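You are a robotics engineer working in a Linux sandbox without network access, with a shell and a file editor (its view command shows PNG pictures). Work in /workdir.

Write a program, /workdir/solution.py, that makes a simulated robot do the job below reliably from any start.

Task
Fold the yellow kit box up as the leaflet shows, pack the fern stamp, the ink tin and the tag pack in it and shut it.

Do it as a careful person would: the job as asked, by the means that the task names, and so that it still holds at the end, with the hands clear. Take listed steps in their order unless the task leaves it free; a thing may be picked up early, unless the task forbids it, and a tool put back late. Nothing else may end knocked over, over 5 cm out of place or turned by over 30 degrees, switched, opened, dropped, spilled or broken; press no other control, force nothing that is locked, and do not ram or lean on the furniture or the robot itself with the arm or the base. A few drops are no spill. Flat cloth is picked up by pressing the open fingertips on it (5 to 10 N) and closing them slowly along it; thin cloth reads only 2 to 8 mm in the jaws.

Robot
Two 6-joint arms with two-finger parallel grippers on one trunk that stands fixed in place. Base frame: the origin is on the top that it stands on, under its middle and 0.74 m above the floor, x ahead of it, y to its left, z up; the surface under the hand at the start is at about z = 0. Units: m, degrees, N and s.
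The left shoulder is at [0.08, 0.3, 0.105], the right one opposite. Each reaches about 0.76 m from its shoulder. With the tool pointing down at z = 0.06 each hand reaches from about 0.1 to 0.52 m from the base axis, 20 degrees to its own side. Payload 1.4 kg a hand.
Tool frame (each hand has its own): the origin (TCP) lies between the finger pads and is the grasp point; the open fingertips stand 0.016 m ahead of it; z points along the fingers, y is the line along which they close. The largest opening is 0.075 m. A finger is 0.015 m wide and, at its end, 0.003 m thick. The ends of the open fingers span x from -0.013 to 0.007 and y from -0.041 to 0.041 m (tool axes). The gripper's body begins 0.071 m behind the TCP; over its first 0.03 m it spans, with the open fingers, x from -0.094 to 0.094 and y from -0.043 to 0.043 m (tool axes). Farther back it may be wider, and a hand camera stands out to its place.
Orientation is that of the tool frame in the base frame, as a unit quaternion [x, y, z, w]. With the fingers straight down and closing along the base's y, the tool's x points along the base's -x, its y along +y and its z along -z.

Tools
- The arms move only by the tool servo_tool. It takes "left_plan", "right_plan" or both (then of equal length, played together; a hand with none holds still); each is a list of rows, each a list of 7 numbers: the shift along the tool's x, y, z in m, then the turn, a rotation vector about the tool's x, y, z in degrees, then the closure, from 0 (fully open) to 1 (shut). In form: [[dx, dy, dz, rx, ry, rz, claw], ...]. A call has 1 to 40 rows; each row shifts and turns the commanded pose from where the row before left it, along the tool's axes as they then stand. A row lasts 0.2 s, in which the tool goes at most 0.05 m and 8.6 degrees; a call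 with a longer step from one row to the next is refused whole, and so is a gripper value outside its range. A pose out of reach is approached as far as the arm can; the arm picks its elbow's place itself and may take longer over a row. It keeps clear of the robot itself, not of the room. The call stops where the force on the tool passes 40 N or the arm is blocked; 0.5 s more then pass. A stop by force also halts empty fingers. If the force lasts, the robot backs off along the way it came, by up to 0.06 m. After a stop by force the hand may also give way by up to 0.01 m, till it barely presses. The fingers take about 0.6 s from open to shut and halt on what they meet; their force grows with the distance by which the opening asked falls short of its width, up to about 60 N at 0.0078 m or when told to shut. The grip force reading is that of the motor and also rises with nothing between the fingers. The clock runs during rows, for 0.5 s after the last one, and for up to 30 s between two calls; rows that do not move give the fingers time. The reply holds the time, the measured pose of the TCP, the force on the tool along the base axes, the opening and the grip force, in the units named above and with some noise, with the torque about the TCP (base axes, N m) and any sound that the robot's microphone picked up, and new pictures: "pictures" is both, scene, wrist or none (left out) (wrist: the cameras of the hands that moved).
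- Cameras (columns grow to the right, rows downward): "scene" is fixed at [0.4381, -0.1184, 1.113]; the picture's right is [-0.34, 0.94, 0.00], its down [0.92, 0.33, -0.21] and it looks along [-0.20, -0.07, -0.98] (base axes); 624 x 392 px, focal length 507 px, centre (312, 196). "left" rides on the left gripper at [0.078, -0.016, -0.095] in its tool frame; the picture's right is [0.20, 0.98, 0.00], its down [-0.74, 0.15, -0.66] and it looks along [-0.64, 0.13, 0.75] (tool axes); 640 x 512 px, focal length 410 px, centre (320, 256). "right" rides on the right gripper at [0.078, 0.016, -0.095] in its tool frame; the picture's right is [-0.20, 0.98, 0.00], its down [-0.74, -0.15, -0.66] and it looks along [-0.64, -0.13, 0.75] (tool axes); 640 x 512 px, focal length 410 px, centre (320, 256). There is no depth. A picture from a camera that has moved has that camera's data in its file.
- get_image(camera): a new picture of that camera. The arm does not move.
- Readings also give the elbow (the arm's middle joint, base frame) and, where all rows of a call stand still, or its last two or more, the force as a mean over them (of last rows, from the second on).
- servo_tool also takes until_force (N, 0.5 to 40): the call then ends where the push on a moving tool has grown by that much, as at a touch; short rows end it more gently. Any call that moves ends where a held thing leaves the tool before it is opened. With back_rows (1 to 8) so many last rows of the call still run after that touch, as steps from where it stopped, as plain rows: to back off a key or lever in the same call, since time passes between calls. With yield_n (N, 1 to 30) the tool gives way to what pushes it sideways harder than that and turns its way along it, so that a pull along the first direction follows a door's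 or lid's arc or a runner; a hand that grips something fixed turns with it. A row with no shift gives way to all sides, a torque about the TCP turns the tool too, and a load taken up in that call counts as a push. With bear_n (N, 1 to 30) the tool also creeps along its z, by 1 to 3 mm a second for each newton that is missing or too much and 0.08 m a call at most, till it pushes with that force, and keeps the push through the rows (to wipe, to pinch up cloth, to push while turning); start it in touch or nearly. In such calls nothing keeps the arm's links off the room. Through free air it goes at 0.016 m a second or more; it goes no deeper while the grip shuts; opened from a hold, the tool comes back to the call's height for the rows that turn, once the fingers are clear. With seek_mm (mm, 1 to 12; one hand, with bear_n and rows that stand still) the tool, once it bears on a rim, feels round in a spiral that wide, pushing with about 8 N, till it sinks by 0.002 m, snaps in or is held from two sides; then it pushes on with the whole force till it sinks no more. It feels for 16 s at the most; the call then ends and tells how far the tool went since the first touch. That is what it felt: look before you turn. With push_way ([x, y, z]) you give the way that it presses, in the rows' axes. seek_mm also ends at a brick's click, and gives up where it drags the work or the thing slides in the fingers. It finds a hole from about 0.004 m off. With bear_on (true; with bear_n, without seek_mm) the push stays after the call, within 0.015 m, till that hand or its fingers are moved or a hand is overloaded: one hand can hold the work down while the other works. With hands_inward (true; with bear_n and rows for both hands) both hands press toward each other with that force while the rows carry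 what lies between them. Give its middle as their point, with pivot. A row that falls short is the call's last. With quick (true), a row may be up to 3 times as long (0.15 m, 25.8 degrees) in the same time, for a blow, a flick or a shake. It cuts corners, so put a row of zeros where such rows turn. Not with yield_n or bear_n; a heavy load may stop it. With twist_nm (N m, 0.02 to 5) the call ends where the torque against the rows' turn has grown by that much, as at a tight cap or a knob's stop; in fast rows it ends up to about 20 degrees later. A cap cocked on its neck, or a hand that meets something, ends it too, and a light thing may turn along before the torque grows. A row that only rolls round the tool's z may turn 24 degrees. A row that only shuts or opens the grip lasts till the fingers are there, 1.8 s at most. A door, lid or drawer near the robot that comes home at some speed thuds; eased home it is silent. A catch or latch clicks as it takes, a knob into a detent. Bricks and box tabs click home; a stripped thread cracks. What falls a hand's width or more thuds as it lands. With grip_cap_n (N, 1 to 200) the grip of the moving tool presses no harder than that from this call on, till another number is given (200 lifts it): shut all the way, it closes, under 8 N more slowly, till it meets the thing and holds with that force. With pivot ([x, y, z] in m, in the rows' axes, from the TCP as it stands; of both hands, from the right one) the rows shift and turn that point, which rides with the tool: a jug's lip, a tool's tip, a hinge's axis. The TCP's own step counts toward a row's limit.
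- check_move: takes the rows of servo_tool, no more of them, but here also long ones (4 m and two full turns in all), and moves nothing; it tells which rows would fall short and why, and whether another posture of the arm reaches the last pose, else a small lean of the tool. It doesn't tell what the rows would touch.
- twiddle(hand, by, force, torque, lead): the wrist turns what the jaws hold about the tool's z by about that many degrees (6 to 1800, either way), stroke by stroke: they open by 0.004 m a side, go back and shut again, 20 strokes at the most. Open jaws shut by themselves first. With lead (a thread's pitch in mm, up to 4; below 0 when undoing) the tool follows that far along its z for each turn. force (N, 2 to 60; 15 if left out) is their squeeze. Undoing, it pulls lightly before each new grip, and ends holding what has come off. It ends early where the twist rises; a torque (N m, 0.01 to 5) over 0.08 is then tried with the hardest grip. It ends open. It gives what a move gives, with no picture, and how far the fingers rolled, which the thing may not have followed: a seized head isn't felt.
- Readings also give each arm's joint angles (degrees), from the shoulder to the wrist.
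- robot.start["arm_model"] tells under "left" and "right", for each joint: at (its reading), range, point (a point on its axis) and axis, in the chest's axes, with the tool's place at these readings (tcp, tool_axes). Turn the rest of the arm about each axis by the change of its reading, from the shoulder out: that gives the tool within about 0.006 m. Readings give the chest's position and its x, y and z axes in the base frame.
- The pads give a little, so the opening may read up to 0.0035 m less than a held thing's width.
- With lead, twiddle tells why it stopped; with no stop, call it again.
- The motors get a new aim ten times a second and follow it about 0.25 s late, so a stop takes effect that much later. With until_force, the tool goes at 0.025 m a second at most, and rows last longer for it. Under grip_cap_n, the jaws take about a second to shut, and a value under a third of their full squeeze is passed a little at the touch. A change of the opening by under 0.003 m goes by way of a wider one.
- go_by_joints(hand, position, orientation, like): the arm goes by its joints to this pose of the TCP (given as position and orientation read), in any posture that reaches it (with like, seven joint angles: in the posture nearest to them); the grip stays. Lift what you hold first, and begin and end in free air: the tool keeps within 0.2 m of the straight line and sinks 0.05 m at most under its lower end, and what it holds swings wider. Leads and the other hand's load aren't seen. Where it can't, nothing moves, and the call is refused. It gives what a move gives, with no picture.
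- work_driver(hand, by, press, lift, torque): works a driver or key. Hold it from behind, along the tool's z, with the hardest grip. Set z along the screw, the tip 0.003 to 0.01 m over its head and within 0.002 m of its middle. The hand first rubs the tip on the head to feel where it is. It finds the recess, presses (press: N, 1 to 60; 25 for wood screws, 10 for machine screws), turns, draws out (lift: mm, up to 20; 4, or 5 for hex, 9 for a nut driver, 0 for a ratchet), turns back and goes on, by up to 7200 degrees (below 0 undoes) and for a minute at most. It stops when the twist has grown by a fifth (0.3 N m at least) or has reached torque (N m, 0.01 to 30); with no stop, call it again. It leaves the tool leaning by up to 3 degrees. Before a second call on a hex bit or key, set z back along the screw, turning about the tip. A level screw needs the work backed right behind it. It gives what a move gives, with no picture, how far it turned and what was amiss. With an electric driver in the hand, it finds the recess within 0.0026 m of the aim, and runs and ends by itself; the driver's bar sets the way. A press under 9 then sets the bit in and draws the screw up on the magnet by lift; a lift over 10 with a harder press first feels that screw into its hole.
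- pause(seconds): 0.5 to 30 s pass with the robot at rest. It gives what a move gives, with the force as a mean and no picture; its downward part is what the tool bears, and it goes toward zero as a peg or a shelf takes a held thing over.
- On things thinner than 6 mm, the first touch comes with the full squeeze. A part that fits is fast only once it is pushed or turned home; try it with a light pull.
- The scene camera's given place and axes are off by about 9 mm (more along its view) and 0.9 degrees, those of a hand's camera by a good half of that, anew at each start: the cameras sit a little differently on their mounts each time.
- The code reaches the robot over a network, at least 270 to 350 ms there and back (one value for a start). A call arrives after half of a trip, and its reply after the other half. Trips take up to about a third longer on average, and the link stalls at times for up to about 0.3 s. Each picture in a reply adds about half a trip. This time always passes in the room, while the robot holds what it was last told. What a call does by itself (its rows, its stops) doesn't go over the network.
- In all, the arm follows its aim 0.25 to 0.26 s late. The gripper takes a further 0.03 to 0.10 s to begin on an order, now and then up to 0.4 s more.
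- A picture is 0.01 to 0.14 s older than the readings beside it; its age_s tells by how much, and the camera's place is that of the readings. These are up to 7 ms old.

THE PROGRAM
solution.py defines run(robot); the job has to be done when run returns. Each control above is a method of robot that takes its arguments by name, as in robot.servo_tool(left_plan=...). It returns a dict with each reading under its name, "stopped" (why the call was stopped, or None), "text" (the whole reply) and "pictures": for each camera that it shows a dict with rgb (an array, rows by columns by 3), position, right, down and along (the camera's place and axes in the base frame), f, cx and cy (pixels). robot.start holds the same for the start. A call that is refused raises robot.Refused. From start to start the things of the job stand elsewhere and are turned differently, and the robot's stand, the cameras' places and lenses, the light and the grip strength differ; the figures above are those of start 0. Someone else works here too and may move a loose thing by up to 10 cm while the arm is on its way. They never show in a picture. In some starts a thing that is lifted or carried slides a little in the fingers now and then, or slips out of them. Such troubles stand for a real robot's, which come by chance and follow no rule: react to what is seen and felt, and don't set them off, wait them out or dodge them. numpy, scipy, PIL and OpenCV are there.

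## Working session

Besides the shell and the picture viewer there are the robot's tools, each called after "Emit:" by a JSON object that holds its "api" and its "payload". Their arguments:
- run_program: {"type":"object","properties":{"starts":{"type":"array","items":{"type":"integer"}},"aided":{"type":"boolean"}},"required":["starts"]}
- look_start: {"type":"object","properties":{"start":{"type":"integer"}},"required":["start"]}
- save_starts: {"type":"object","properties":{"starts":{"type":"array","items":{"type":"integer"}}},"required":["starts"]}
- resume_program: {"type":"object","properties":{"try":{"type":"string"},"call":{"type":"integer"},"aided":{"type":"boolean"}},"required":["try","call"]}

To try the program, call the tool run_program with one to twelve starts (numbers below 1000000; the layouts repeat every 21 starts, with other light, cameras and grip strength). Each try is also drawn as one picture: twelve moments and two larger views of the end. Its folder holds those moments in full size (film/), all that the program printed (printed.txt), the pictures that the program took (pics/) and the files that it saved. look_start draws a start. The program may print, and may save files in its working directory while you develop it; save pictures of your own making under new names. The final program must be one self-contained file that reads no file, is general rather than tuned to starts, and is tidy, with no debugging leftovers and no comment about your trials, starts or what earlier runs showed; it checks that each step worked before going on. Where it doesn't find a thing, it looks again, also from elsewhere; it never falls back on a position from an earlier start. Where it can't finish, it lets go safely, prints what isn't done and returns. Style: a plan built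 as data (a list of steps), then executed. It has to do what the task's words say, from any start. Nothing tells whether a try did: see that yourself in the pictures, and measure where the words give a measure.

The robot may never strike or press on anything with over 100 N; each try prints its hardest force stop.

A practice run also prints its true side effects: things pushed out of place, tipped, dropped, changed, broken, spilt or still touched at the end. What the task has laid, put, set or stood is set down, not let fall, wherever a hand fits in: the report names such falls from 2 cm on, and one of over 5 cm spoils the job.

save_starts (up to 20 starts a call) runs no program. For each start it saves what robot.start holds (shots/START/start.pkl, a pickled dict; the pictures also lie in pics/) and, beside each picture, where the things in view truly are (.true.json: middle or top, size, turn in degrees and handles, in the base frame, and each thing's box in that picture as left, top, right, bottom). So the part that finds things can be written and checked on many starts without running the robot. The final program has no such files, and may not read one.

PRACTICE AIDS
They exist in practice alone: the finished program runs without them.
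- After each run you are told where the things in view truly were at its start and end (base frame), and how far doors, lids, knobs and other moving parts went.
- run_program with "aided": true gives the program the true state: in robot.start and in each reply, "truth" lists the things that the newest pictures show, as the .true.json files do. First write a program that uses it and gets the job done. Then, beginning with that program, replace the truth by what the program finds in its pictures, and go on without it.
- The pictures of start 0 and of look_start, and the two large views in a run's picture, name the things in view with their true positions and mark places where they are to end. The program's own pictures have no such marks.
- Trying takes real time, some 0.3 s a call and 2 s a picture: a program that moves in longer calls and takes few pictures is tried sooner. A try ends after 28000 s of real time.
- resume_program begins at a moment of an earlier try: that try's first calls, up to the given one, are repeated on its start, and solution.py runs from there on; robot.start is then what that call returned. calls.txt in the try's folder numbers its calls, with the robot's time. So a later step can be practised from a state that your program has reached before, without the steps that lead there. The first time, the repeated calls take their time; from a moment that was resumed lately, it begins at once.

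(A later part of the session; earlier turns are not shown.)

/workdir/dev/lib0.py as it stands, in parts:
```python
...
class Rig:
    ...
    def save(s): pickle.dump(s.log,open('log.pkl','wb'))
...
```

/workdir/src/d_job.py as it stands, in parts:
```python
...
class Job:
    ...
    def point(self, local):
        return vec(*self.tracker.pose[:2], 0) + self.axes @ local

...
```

```bash
cd /workdir && cat runs/099_start60/calls.txt | cut -c1-220 | tail -150; ls runs/099_start60
```

```text
202 449.4 s servo_tool
203 450.8 s servo_tool
204 452.3 s servo_tool
205 454.1 s pause
206 456.1 s servo_tool
207 456.4 s get_image
208 458.3 s servo_tool
209 462.8 s servo_tool
210 464.2 s servo_tool
211 465.7 s servo_tool
212 467.5 s pause
213 469.5 s servo_tool
214 469.8 s get_image
215 471.7 s servo_tool
216 472.8 s servo_tool
217 473.8 s servo_tool
218 479.3 s servo_tool
219 483.1 s pause
220 485.9 s servo_tool
221 490.8 s servo_tool
222 495.1 s servo_tool
223 499.9 s pause
224 502.1 s servo_tool
225 506.0 s pause
226 508.4 s servo_tool
227 511.2 s servo_tool
228 513.5 s servo_tool
229 515.9 s servo_tool
230 517.2 s pause
231 517.5 s get_image
232 518.0 s get_image
233 518.5 s get_image
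234 524.4 s servo_tool
235 524.7 s get_image
236 526.7 s servo_tool
237 528.5 s servo_tool
238 531.4 s servo_tool
239 531.7 s get_image
240 534.3 s servo_tool
241 535.3 s servo_tool
242 538.9 s servo_tool
243 543.7 s pause
244 546.4 s servo_tool
245 549.3 s servo_tool
246 551.6 s servo_tool
247 554.0 s servo_tool
248 555.4 s pause
249 555.7 s get_image
250 556.2 s get_image
251 556.7 s get_image
252 560.5 s servo_tool
253 560.8 s get_image
254 562.7 s servo_tool
255 564.8 s servo_tool
256 567.6 s servo_tool
257 568.0 s get_image
258 569.9 s servo_tool
259 570.9 s servo_tool
260 572.0 s servo_tool
261 573.0 s servo_tool
262 579.5 s servo_tool
263 581.7 s servo_tool
264 584.8 s servo_tool
265 588.0 s servo_tool
266 589.0 s servo_tool
267 590.5 s servo_tool
268 591.9 s servo_tool
269 594.4 s servo_tool
270 595.6 s servo_tool
271 596.8 s servo_tool
272 599.7 s servo_tool
273 601.0 s pause
274 601.3 s get_image
275 601.8 s get_image
276 602.3 s get_image
277 609.8 s servo_tool
278 610.1 s get_image
279 612.1 s servo_tool
280 613.9 s servo_tool
281 616.7 s servo_tool
282 617.0 s get_image
283 619.0 s servo_tool
284 620.0 s servo_tool
285 621.0 s servo_tool
286 622.1 s servo_tool
287 628.5 s servo_tool
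288 630.9 s servo_tool
289 633.9 s servo_tool
290 637.1 s servo_tool
291 638.2 s servo_tool
292 639.9 s servo_tool
293 641.3 s servo_tool
294 643.8 s servo_tool
295 645.0 s servo_tool
296 646.2 s servo_tool
297 649.0 s servo_tool
298 650.4 s pause
299 650.7 s get_image
300 651.2 s get_image
301 651.7 s get_image
302 658.9 s servo_tool
303 659.2 s get_image
304 661.2 s servo_tool
305 663.1 s servo_tool
306 665.9 s servo_tool
307 666.2 s get_image
308 668.2 s servo_tool
309 669.2 s servo_tool
310 670.3 s servo_tool
311 671.3 s servo_tool
312 677.8 s servo_tool
313 680.0 s servo_tool
314 683.1 s servo_tool
315 686.3 s servo_tool
316 687.5 s servo_tool
317 688.9 s servo_tool
318 690.4 s servo_tool
319 692.8 s servo_tool
320 694.0 s servo_tool
321 695.2 s servo_tool
322 698.1 s servo_tool
323 699.5 s pause
324 699.8 s get_image
325 700.2 s get_image
326 700.7 s get_image
327 707.5 s servo_tool
328 707.8 s get_image
329 709.8 s servo_tool
330 711.7 s servo_tool
331 714.5 s servo_tool
332 714.9 s get_image
333 716.9 s servo_tool
334 718.0 s servo_tool
335 719.0 s servo_tool
336 720.0 s servo_tool
337 726.5 s servo_tool
338 728.7 s servo_tool
339 731.8 s servo_tool
340 735.1 s servo_tool
341 736.1 s servo_tool
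342 737.5 s servo_tool
343 739.0 s servo_tool
344 741.4 s servo_tool
345 742.6 s servo_tool
346 743.9 s servo_tool
347 746.8 s servo_tool
348 748.1 s pause
349 748.4 s get_image
350 748.9 s get_image
351 749.4 s get_image
calls.txt
film
film.png
pics
printed.txt
solution.py
```

View /workdir/runs/099_start60/film.png

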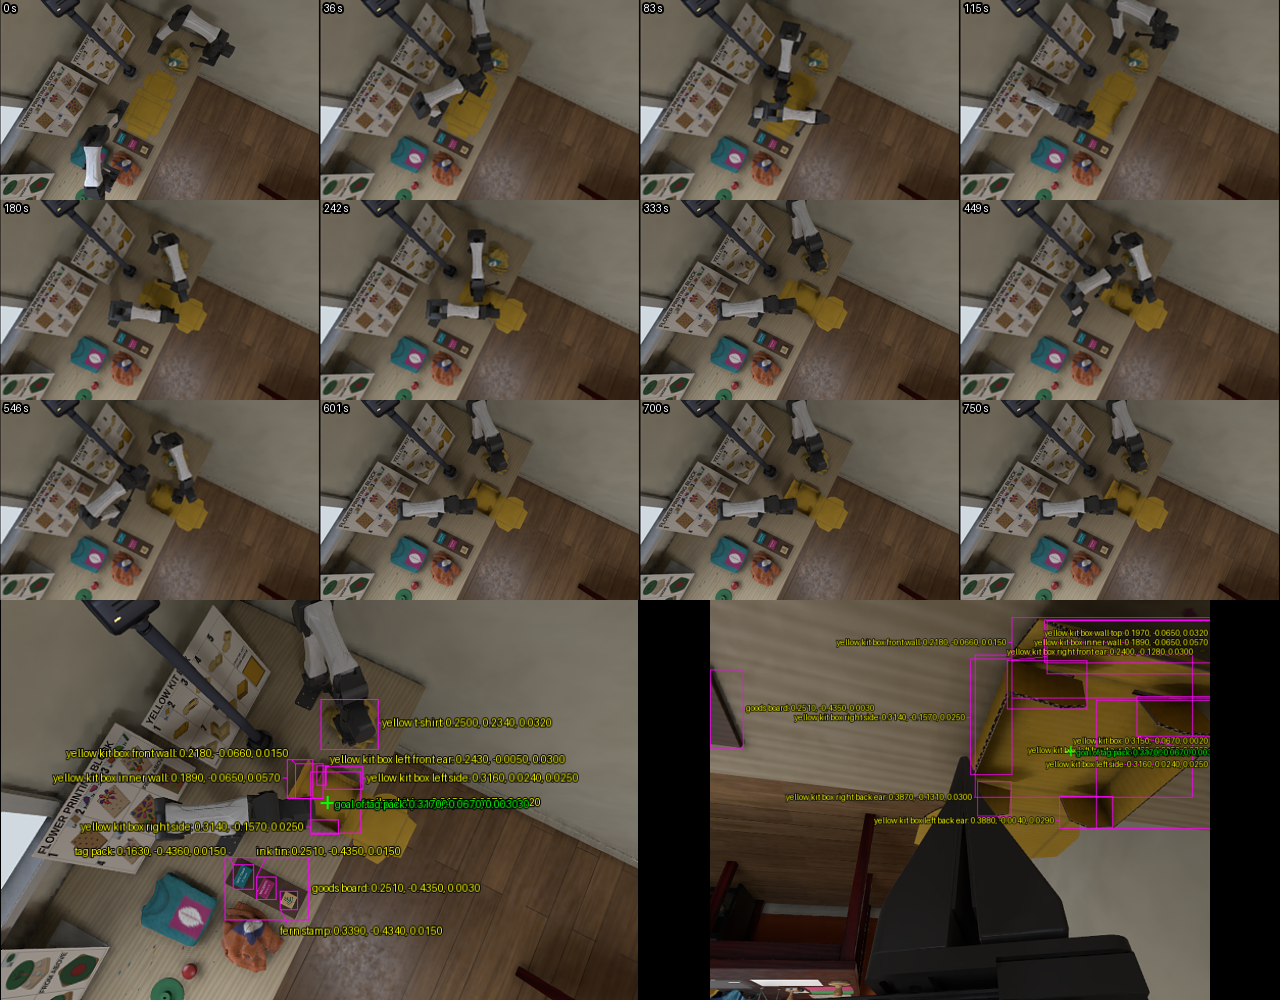

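```bash
cd /workdir && cat src/e_fold.py src/z_plan.py; ls runs/099_start60/pics | grep png | tr '\n' ' '
```

```text
# ---------------------------------------------------------------- folding

RUB = 7     # the thrust with which an edge is rubbed up
SET = .59   # the share of a sharp bend that a crease keeps
FRONT_SHAPES = [{"front wall": a, "inner wall": b} for a in range(0, 71, 10) for b in range(0, 151, 15)]


class Hinge(NamedTuple):
    """A panel that lies flat on the table, and the closed hand that is to fold it up."""
    job: Job
    hand: str
    panels: tuple           # those that bend, the outermost last
    crease: np.ndarray
    out: np.ndarray         # from the crease to the free edge
    depth: float
    camera_side: np.ndarray
    aside: float = 0        # the hand leans toward its camera's side
    slant: float = 28       # and at most so far outward

    @property
    def edge(self):
        axes, shift = panel_frames(self.job.folds)[self.panels[-1]]
        return axes @ (self.crease + self.depth * self.out) + shift - CARD / 2 * Z

    @property
    def swing(self):
        return atan2(self.edge[2], (self.edge - self.crease) @ self.out)

    def at(self, swing, gap=2, slant=0, below=0, push=0, thrust=0):
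        """An aim by the free edge as it stands at that swing; push acts across the panel, thrust along it."""
        along, normal = cos(swing) * self.out + sin(swing) * Z, cos(swing) * Z - sin(swing) * self.out
        pointing = cos(self.aside) * lean(self.out, min(slant, self.slant)) - sin(self.aside) * self.camera_side
        return self.job.aim(self.crease + (self.depth + gap) * along - below * Z, pointing,
                            self.camera_side, force=push * normal - thrust * along)

    def rub_up(self, swing, slant):
        """Set the fingertips on the table against the cut edge and take it up with them."""
        meet = [self.at(0, 9, -2, below) for below in (-6, -3, -1)]
        meet += [self.at(0, 8, -2, 1, -1), self.at(0, 1, -2, 2, -3, RUB), self.at(0, 1, -2, 2, -2, RUB),
                 self.at(0, 1, -2, 1, 0, RUB)]
        self.job.arms.move({self.hand: meet + [
            self.at(a, 1, slant * min(1, a / 9), 0, min(2.5, a / 12), RUB)
            for a in np.linspace(0, swing, 4 + int(swing / 10))[1:]]}, step=9)

    def lift_edge(self, enough):
        """Each lift leaves the edge a little higher, and so gives the next one more hold."""
        job, arms, hand = self.job, self.job.arms, self.hand
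        arms.swing({hand: self.at(0, 10, below=-70)})
        for lifts in range(7):
            job.glance(hand, self.panels if lifts else ())
            arms.move({hand: self.at(0, 10, below=-10)})
            arms.settle([hand], 2.5)
            if self.swing >= enough:
                return
            if self.swing < 3:
                self.rub_up(8, -5)
                arms.move({hand: [self.at(8, 1, -5, thrust=RUB)] * 3 + [self.at(6, 3, -5), self.at(4, 12, -2, -4)]})
            swing = 45 - self.swing / 2
            self.rub_up(swing, -9)
            for _ in range(2):      # a far-stretched arm is soft and stays behind
                lag = np.clip(self.at(swing).point[2] - arms.actual(hand)[2] - 5, 0, 7)
                arms.move({hand: [arms.aim[hand].but(lag * Z)] * 3}, step=4)
            arms.wait(1)
            arms.move({hand: [self.at(swing, 3, -9), self.at(swing, 16), self.at(0, 10, below=-70)]}, step=18)
        raise Failure("the edge slips off the fingers")

    def fold(self, angle, press):
        """Take the edge up, push the panel over, and press it there to set; gives how far the fingers got round."""
        def on_way(swing, share=1, rise=0):
            over = np.interp(swing, (60, 110), (0, 1))
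            push = min(press, np.interp(swing, (0, 60, 100, 137, 160), (1.5, 3, 4.4, 7, 20)))
            return self.at(swing, 2 - 15 * over, np.interp(swing, (10, 70), (8, 28)),
                           (8 - rise) * (1 - over) + 4 * over * cos(swing), share * push, 3 * (1 - over))

        job, arms, hand = self.job, self.job.arms, self.hand
        self.lift_edge(15)
        start = np.clip(self.swing - 4, 12, 55)
        arms.move({hand: [on_way(start, 0).but(job.axes @ self.out * 16, force=ZERO), on_way(start, 0)]
                   + [on_way(a) for a in np.linspace(start, 55, 4)]}, step=8)
        rise = 0
        for share in (1, 1.3, 1.6, 1.9):    # a finger that hangs low jams against the edge
            rise = np.clip(arms.aim[hand].point[2] - arms.actual(hand)[2], -3, 16)
            arms.move({hand: [on_way(a, share, rise) for a in (58, 64, 70)]}, step=8)
            if (arms.actual(hand) - arms.aim[hand].point) @ job.axes @ self.out < 8:
                break
        else:
            raise Failure("the panel does not go over")
        rise = np.clip(arms.aim[hand].point[2] - arms.actual(hand)[2], -3, 8)
        arms.move({hand: [on_way(a, rise=rise) for a in np.linspace(76, min(angle, 125), 6)]}, step=8)
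        if angle > 135:
            arms.move({hand: [on_way(a) for a in np.linspace(135, angle, 3)]}, step=9)
        arms.wait(5)
        tip = (arms.actual(hand) - job.point(self.crease + (CARD + 1) * Z)) @ job.axes
        arms.move({hand: [on_way(a, max(0, a - 95) / (angle - 85)) for a in np.linspace(angle - 15, 85, 4)]
                   + [self.at(50, -6, 28), self.at(55, 45, 20)]}, step=14)
        return min(172, atan2(tip[2], tip @ self.out) % 360)


def hold_down(job, hand, spot, pointing, camera_side, opening, press=16):
    """Pin the base to the table; gives the way by which the hand is to leave."""
    def above(height, force=0):
        point = vec(*spot, CARD + min(height, 20)) - pointing * max(0, height - 20)
        return job.aim(point, pointing, camera_side, opening, force=-force * Z)

    job.arms.swing({hand: above(90)})
    job.glance(hand)
    job.arms.move({hand: above(12)})
    job.arms.settle([hand], 2.5)
    give = np.linalg.norm(forward(hand, above(0, press).joints(hand))[0] - above(0).tcp)
    press *= min(1, MOST_GIVE / give)
    try:
        job.arms.move({hand: [above(4), above(-2), above(0, press)]})
    except Failure:     # an outstretched arm may yield so far that it counts as blocked
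        job.arms.rest(hand)
        job.arms.move({hand: [above(4), above(-2), above(0, .82 * press)]})
    return {hand: [above(0), above(20), above(90)]}


def hold_from_afar(job, hand):
    """Pin the base with a hand that leans toward its shoulder, clear of the other arm."""
    spot = vec(-34, 48, 0)
    home = job.axes.T @ (arm_base(hand) - job.point(spot)) * (1, 1, 0)
    slant = np.interp(np.linalg.norm(home), (300, 460), (15, 43))
    return hold_down(job, hand, spot[:2], lean(home - 200 * X * (slant < 25), slant), rot_z(-20) @ home, 0, 22)


def hold_from_side(job, hand, y=0):
    out = SIGN[hand] * X
    return hold_down(job, hand, (26 * SIGN[hand], y), lean(out, 27), .2 * out - Y, 0, 22)


def fold_side(job, attempt, side, hold):
    helper, name, out = OTHER[side], side + " side", SIGN[side] * X
    hinge = Hinge(job, side, (name,), SIDE_X * out, out, SIDE_DEPTH, -Y)
    job.arms.swing({side: hinge.at(0, 15, below=-75)})
    away = hold(job, helper)
    again = attempt * (job.folds[name] > 60)
    hinge.fold(156 + 3 * again, 16.5 + 1.5 * again)
    job.arms.move(away)
    job.stand_back([helper])
    ears = side + " front ear", side + " back ear"      # the pressing spreads them
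    job.inspect({name: 90, **dict.fromkeys(ears, -25)},
                [sweep(name, range(0, 112, 4)), [dict.fromkeys(ears, angle) for angle in range(-60, 5, 4)]])


def fold_ear(job, attempt, name):
    """Lead an ear round with the closed fingers, low and far from its crease so that its wall does not give."""
    side = name.split()[0]
    arms, out, end = job.arms, SIGN[side] * X, np.sign(PANELS[name].crease[1]) * Y

    def on_arc(swing, height=14, push=0):
        along, normal = cos(swing) * end - sin(swing) * out, -sin(swing) * end - cos(swing) * out
        point = (SIDE_X + 2) * out + EAR_Y * end + (42 - end[1]) * along - 6 * normal + height * Z
        return job.aim(point, lean(out, np.interp(swing, (0, 90, 140), (35, 15, 2))),
                       out - np.interp(swing, (0, 90), (2, 1.4)) * end, force=push * normal)

    away = hold_down(job, OTHER[side], (-55 * out - 24 * end)[:2], lean(.3 * end - out, 20), .8 * end - out, 0, 20)
    start = job.folds[name] - 30
    arms.swing({side: on_arc(start, 150)})
    arms.move({side: on_arc(start, 85)})
    job.glance(side)
    arms.move({side: on_arc(start)})
    arms.settle([side], 3)
    swings = np.r_[start, np.arange(start + 24, 70, 4), np.linspace(max(70, start), 148 + 4 * attempt, 7)]
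    arms.move({side: [on_arc(a, push=np.interp(a, (0, 90), (0, 1.2))) for a in swings]}, step=8)
    arms.wait(4)
    arms.move({side: [on_arc(125), on_arc(95), on_arc(65), on_arc(60, 75), on_arc(0, 150)]}, step=18)
    job.stand_back([side])
    arms.move(away)
    job.inspect({name: 88, side + " side": job.folds[side + " side"]}, [sweep(name, range(0, 120, 4))])


def at_front(job, y, z, back=30, opening=0, push=(0, 0), finger=Y, squeeze=False):
    """An aim for the right hand in the middle plane of the box, its jaws closing along the box's y."""
    return job.aim((9, y, z), rot_x(back) @ lean(X, 22), X, opening, finger, vec(0, *push), squeeze)


def hold_for_front(job):
    return hold_down(job, "left", (-38, 34), rot_x(-16) @ lean(-X, 33), -X, 0, 18)


def inspect_front(job, wall, roll, rolls):
    job.inspect({"front wall": wall, "inner wall": roll},
                [[{"front wall": a, "inner wall": b} for a in range(0, 91, 10) for b in rolls]])


def crease_wall_top(job, attempt):
    """Lift the front strip by its edge, take hold of it, and bend it over against the table."""
    arms, hand = job.arms, "right"

    def holding(wall, back, thrust=0, press=0):
        """A thrust along the front wall makes the lower of the two creases give."""
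        y, z = FRONT_Y - 48 * cos(wall) - 38 * sin(back), 48 * sin(wall) + 38 * cos(back)
        return at_front(job, y, z, back, push=(thrust * cos(wall), -thrust * sin(wall) - press))

    away = hold_for_front(job)
    hinge = Hinge(job, hand, ("front wall", "inner wall"), -101 * Y, -Y, 76.5, X)
    hinge.lift_edge(9)
    _, y, z = hinge.edge - FRONT_Y * Y
    arc = [at_front(job, FRONT_Y - radius * cos(a), radius * sin(a) - 11, min(26, 10 + a / 3),
                    push=(max(.6, 3.4 - a / 20), 1.5))
           for a, radius in np.linspace((atan2(z, -y), np.hypot(y, z) - 4), (68, min(91, np.hypot(y, z) - 5)), 6)]
    arms.move({hand: [arc[0].but(job.axes @ (-14 * Y), force=ZERO)] + arc}, step=9)
    arms.wait(3)
    arms.move({hand: [at_front(job, -160, 66, 18), at_front(job, -178, 62, 12), at_front(job, -170, 100, 10),
                      at_front(job, -118, 100, 10, 60)]}, grip_cap_n=25)
    arms.move({hand: [at_front(job, -124, 46, 14, 60), at_front(job, -110, 58, 18, 44),
                      at_front(job, -106, 70, 18, 20), holding(48, 15), holding(48, 15)]}, step=9)
    if not 0 < arms.opening(hand) < 6:
        raise Failure("the inner wall is not in the hand")
    arms.move({hand: [holding(50, 13, 5), holding(54, -4, 6), holding(48, -20, 5), holding(24, -24, 3, 1),
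                      holding(0, -24, 1, 5)]}, step=8)
    arms.wait(4)
    arms.move({hand: [holding(20, -24), holding(40, -22), holding(55, -20)]}, step=10)
    arms.wait(3)
    arms.move({hand: [at_front(job, -112, 66, -5, opening, finger=ZERO) for opening in (20, 45)]
               + [at_front(job, -125, 130, 5, 45, finger=ZERO)]})
    job.stand_back([hand])
    arms.move(away)
    inspect_front(job, 30, 62, range(0, 91, 15))


def raise_front_wall(job, attempt):
    arms, hand = job.arms, "right"
    away = hold_for_front(job)
    arms.swing({hand: at_front(job, -150, 140, 10)})
    job.glance(hand)
    arms.move({hand: [at_front(job, -155, 35, 14), at_front(job, -145, 10, 18)]})
    arms.settle([hand], 3)
    arms.move({hand: [at_front(job, -124, 10, 28, push=(1, 1)), at_front(job, -110, 22, push=(1, 2)),
                      at_front(job, -98, 30, 25, push=(2, 2)), at_front(job, -78, 37, 20, push=(4, 0))]}, step=8)
    arms.wait(4)
    arms.move({hand: [at_front(job, -105, 32, 25), at_front(job, -135, 45, 25), at_front(job, -140, 145, 12)]})
    job.stand_back([hand])
    arms.move(away)
    inspect_front(job, 50, job.folds["inner wall"], [job.folds["inner wall"]])


def seat_tabs(job):
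    """Press on the top of the front wall till its tabs are all the way in."""
    arms, hand = job.arms, "right"

    def on_top(height, press=0):
        return job.aim((0, FRONT_Y + 4.5, height), lean(X, 10), -Y, 40, force=-press * Z)

    job.tracker.expect_folds({"front wall": 90, "inner wall": 180, "left side": 90, "right side": 90}, 2)
    arms.swing({hand: on_top(100)})
    job.glance(hand)
    arms.move({hand: on_top(60)})
    arms.settle([hand])
    arms.move({hand: [on_top(50), on_top(50, 6), on_top(50, 24)]}, step=14)
    arms.wait(3)
    arms.move({hand: [on_top(50), on_top(110)]})


def roll_over(job, attempt):
    """Break the inner wall down over the ears with the far finger, pinch it upright and lever its tabs home."""
    arms, hand = job.arms, "right"

    def astride(height, opening, back, squeeze=False):
        return at_front(job, -82, height, back, opening, (0, -2 * (not squeeze)), -Y, squeeze)

    def levering(back, press):
        return at_front(job, -72, 16, back, 9.5 * cos(back) - 24 * sin(back), (0, -press), squeeze=True)

    away = hold_for_front(job)
    arms.swing({hand: at_front(job, -125, 140, 12)})
    job.glance(hand)
    arms.move({hand: at_front(job, -115, 76, 22, 60)}, grip_cap_n=200)
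    arms.settle([hand])
    arms.move({hand: [at_front(job, *row) for row in (
        (-90, 78, 25, 60, (.5, 0)), (-64, 78, 25, 60, (1, 0)), (-44, 72, 25, 60, (1.5, 0)), (-37, 60, 23, 60, (1, -1)),
        (-37, 46, 19, 60, (0, -4)), (-42, 33, 14, 52, (-1, -4)), (-52, 23, 10, 38, (-2, -3)))]}, step=6)
    arms.heard = ""
    arms.move({hand: [astride(17, 28, 0), astride(15, 28, -4)]}, step=5)
    arms.move({hand: [astride(14, 11, -4, True)] * 8}, step=8)
    if not 6 < arms.opening(hand) < 13 or arms.actual(hand)[2] > 30:
        arms.move({hand: [at_front(job, -52, 40, 4, 45)] * 2 + [at_front(job, -52, 110, 10, 60)]}, step=12)
        raise Failure("the inner wall does not come upright")
    arms.move(away)
    job.stand_back(["left"])
    arms.move({hand: [levering(-4, 8)] * 2}, grip_cap_n=20)
    for back in (-18, -27):
        if "click" not in arms.heard:
            arms.move({hand: [levering(back, 8)] * 4}, step=5)
    arms.move({hand: [levering(0, 0)] + [at_front(job, -60, 16, 0, 31)] * 3 + [at_front(job, -62, 76, 4, 31)]}, step=14)
    if "click" in arms.heard:
        seat_tabs(job)
    job.tracker.expect_folds({side + " side": 90 for side in HANDS})
    inspect_front(job, *((90, 180, [180]) if "click" in arms.heard else (52, 120, range(60, 181, 15))))


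# ---------------------------------------------------------------- the plan

class Step(NamedTuple):
    name: str
    action: object          # action(job, attempt, *arguments)
    done: object            # done(job)
    arguments: tuple = ()
    shapes: object = ({},)  # the folds in which a mishap may leave the box
    tries: int = 4


def folded(angle, *names):
    return lambda job: all(job.folds[name] >= angle for name in names)


def lid_slopes(angle, *tucked):
    return lambda job: lid_folds(job).sum() >= angle and folded(77, *tucked)(job)


def folding(name, action, panel, angle, *arguments):
    return Step(name.format(panel), action, folded(angle, panel), arguments, sweep(panel, range(-32, 120, 4)))


def placing(name, goal, room):
    return Step(name, place_box, lambda job: lies_at(job, goal, room), (goal, room))


def packing(name):
    return Step(f"pack the {name}", pack, lambda job: name in job.packed, (name,), tries=7)


PLAN = [
    Step("find the flat box", find_blank, lambda job: job.obstacles is not None, tries=3),
    folding("fold the {} up", fold_side, "right side", 84, "right", hold_from_afar),
    Step("free the flap from the cloth", free_flap, lambda job: job.snag is None, tries=5),
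    placing("turn the box to face the robot", WORK, 235),
    folding("fold the {} up", fold_side, "left side", 84, "left", hold_from_side),
    folding("fold the {} in", fold_ear, "left front ear", 76, "left front ear"),
    folding("fold the {} in", fold_ear, "left back ear", 76, "left back ear"),
    placing("make room for the right hand", WORK, 0),
    folding("fold the {} in", fold_ear, "right front ear", 76, "right front ear"),
    folding("fold the {} in", fold_ear, "right back ear", 76, "right back ear"),
    Step("crease the top of the front wall", crease_wall_top, folded(45, "inner wall"), shapes=FRONT_SHAPES),
    Step("fold the front wall up", raise_front_wall, folded(42, "front wall"), shapes=FRONT_SHAPES),
    Step("roll the front wall over", roll_over, folded(82, "front wall"), shapes=FRONT_SHAPES),
    placing("draw the lid onto the table", LID_WORK, 225),
    folding("crease the {}", fold_flap, "flap", 82),
    folding("crease the {}", fold_wing, "left wing", 48, "left"),
    folding("crease the {}", fold_wing, "right wing", 48, "right"),
    placing("make room before the box", *PACKING),
    Step("fold the back wall up", raise_back_wall, folded(35, "back wall"), shapes=LID_SHAPES),
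    packing("fern stamp"),
    packing("ink tin"),
    packing("tag pack"),
    Step("tuck the wings in", tuck_wings, lid_slopes(112, *WINGS), shapes=LID_SHAPES),
    Step("shut the lid", shut_lid, lid_slopes(176, "flap"), shapes=LID_SHAPES),
]


def carry_out(job, step):
    """Try a step till it is seen to be done; tells whether it is."""
    mishaps = Failure, job.robot.Refused
    for attempt in range(step.tries):
        if step.done(job):
            return True
        try:
            step.action(job, attempt, *step.arguments)
        except mishaps as mishap:
            print(f"{step.name}: {mishap}")
            try:
                job.recover([step.shapes])
            except mishaps as worse:
                print(f"{step.name}: {worse}")
                return False
    return step.done(job)


def run(robot):
    job = Job(robot)
    for number, step in enumerate(PLAN):
        if not carry_out(job, step):
            print("Not done:", "; ".join(step.name for step in PLAN[number:]))
            return
000_left.png 000_right.png 000_scene.png 003_scene.png 007_left.png 009_left.png 012_left.png 019_right.png 021_right.png 024_right.png 031_left.png 036_right.png 049_right.png 066_scene.png 067_left.png 068_right.png 072_right.png 083_scene.png 084_left.png 085_right.png 088_right.png 093_left.png 104_left.png 112_left.png 127_scene.png 128_left.png 129_right.png 131_right.png 137_left.png 148_scene.png 149_left.png 150_right.png 152_right.png 161_left.png 173_scene.png 174_left.png 175_right.png 178_right.png 187_scene.png 188_left.png 189_right.png 191_left.png 196_right.png 208_scene.png 209_left.png 210_right.png 212_left.png 217_right.png 228_scene.png 229_left.png 230_right.png 232_left.png 236_right.png 246_right.png 253_right.png 272_scene.png 273_left.png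 274_right.png 276_left.png 280_right.png 291_scene.png 292_left.png 293_right.png 295_left.png 299_right.png 317_scene.png 318_left.png 319_right.png 321_left.png 325_right.png 343_scene.png 344_left.png 345_right.png 347_left.png 351_right.png 369_scene.png 370_left.png 371_right.png 373_left.png 377_right.png 395_scene.png 396_left.png 397_right.png 
```

```bash
cd /workdir && python3 -c "
from PIL import Image, ImageDraw
names='236_right 246_right 253_right 274_right 276_left 280_right 293_right 295_left 299_right 319_right 321_left 325_right'.split()
W,H=480,384
im=Image.new('RGB',(W*4,H*3))
for i,n in enumerate(names):
    p=Image.open(f'runs/099_start60/pics/{n}.png').convert('RGB').point(lambda v:min(255,int(255*(v/255)**.7))).resize((W,H))
    ImageDraw.Draw(p).text((4,4),n,fill='white')
    im.paste(p,(i%4*W,i//4*H))
im.save('/tmp/m60.png')
"
```

```text
(no output)
```

View /tmp/m60.png

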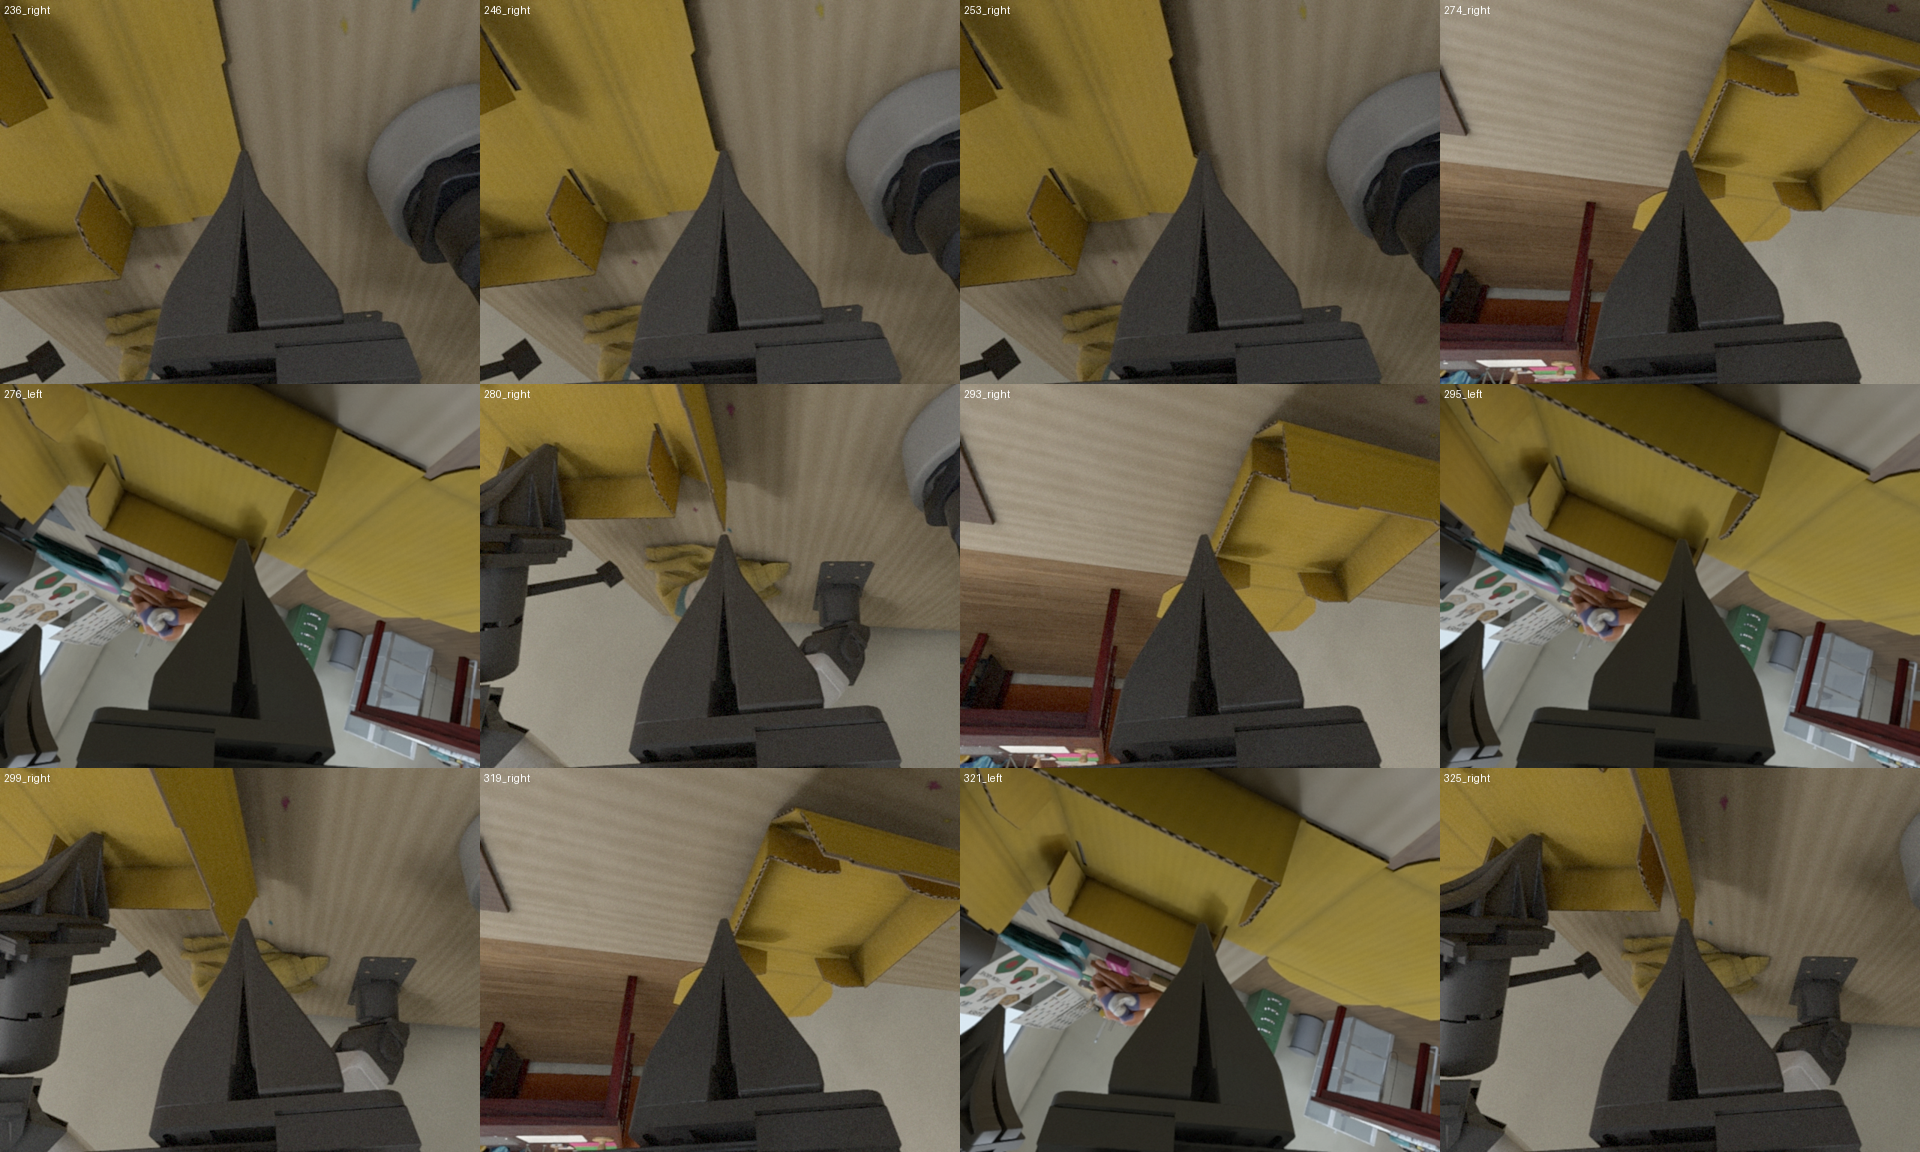

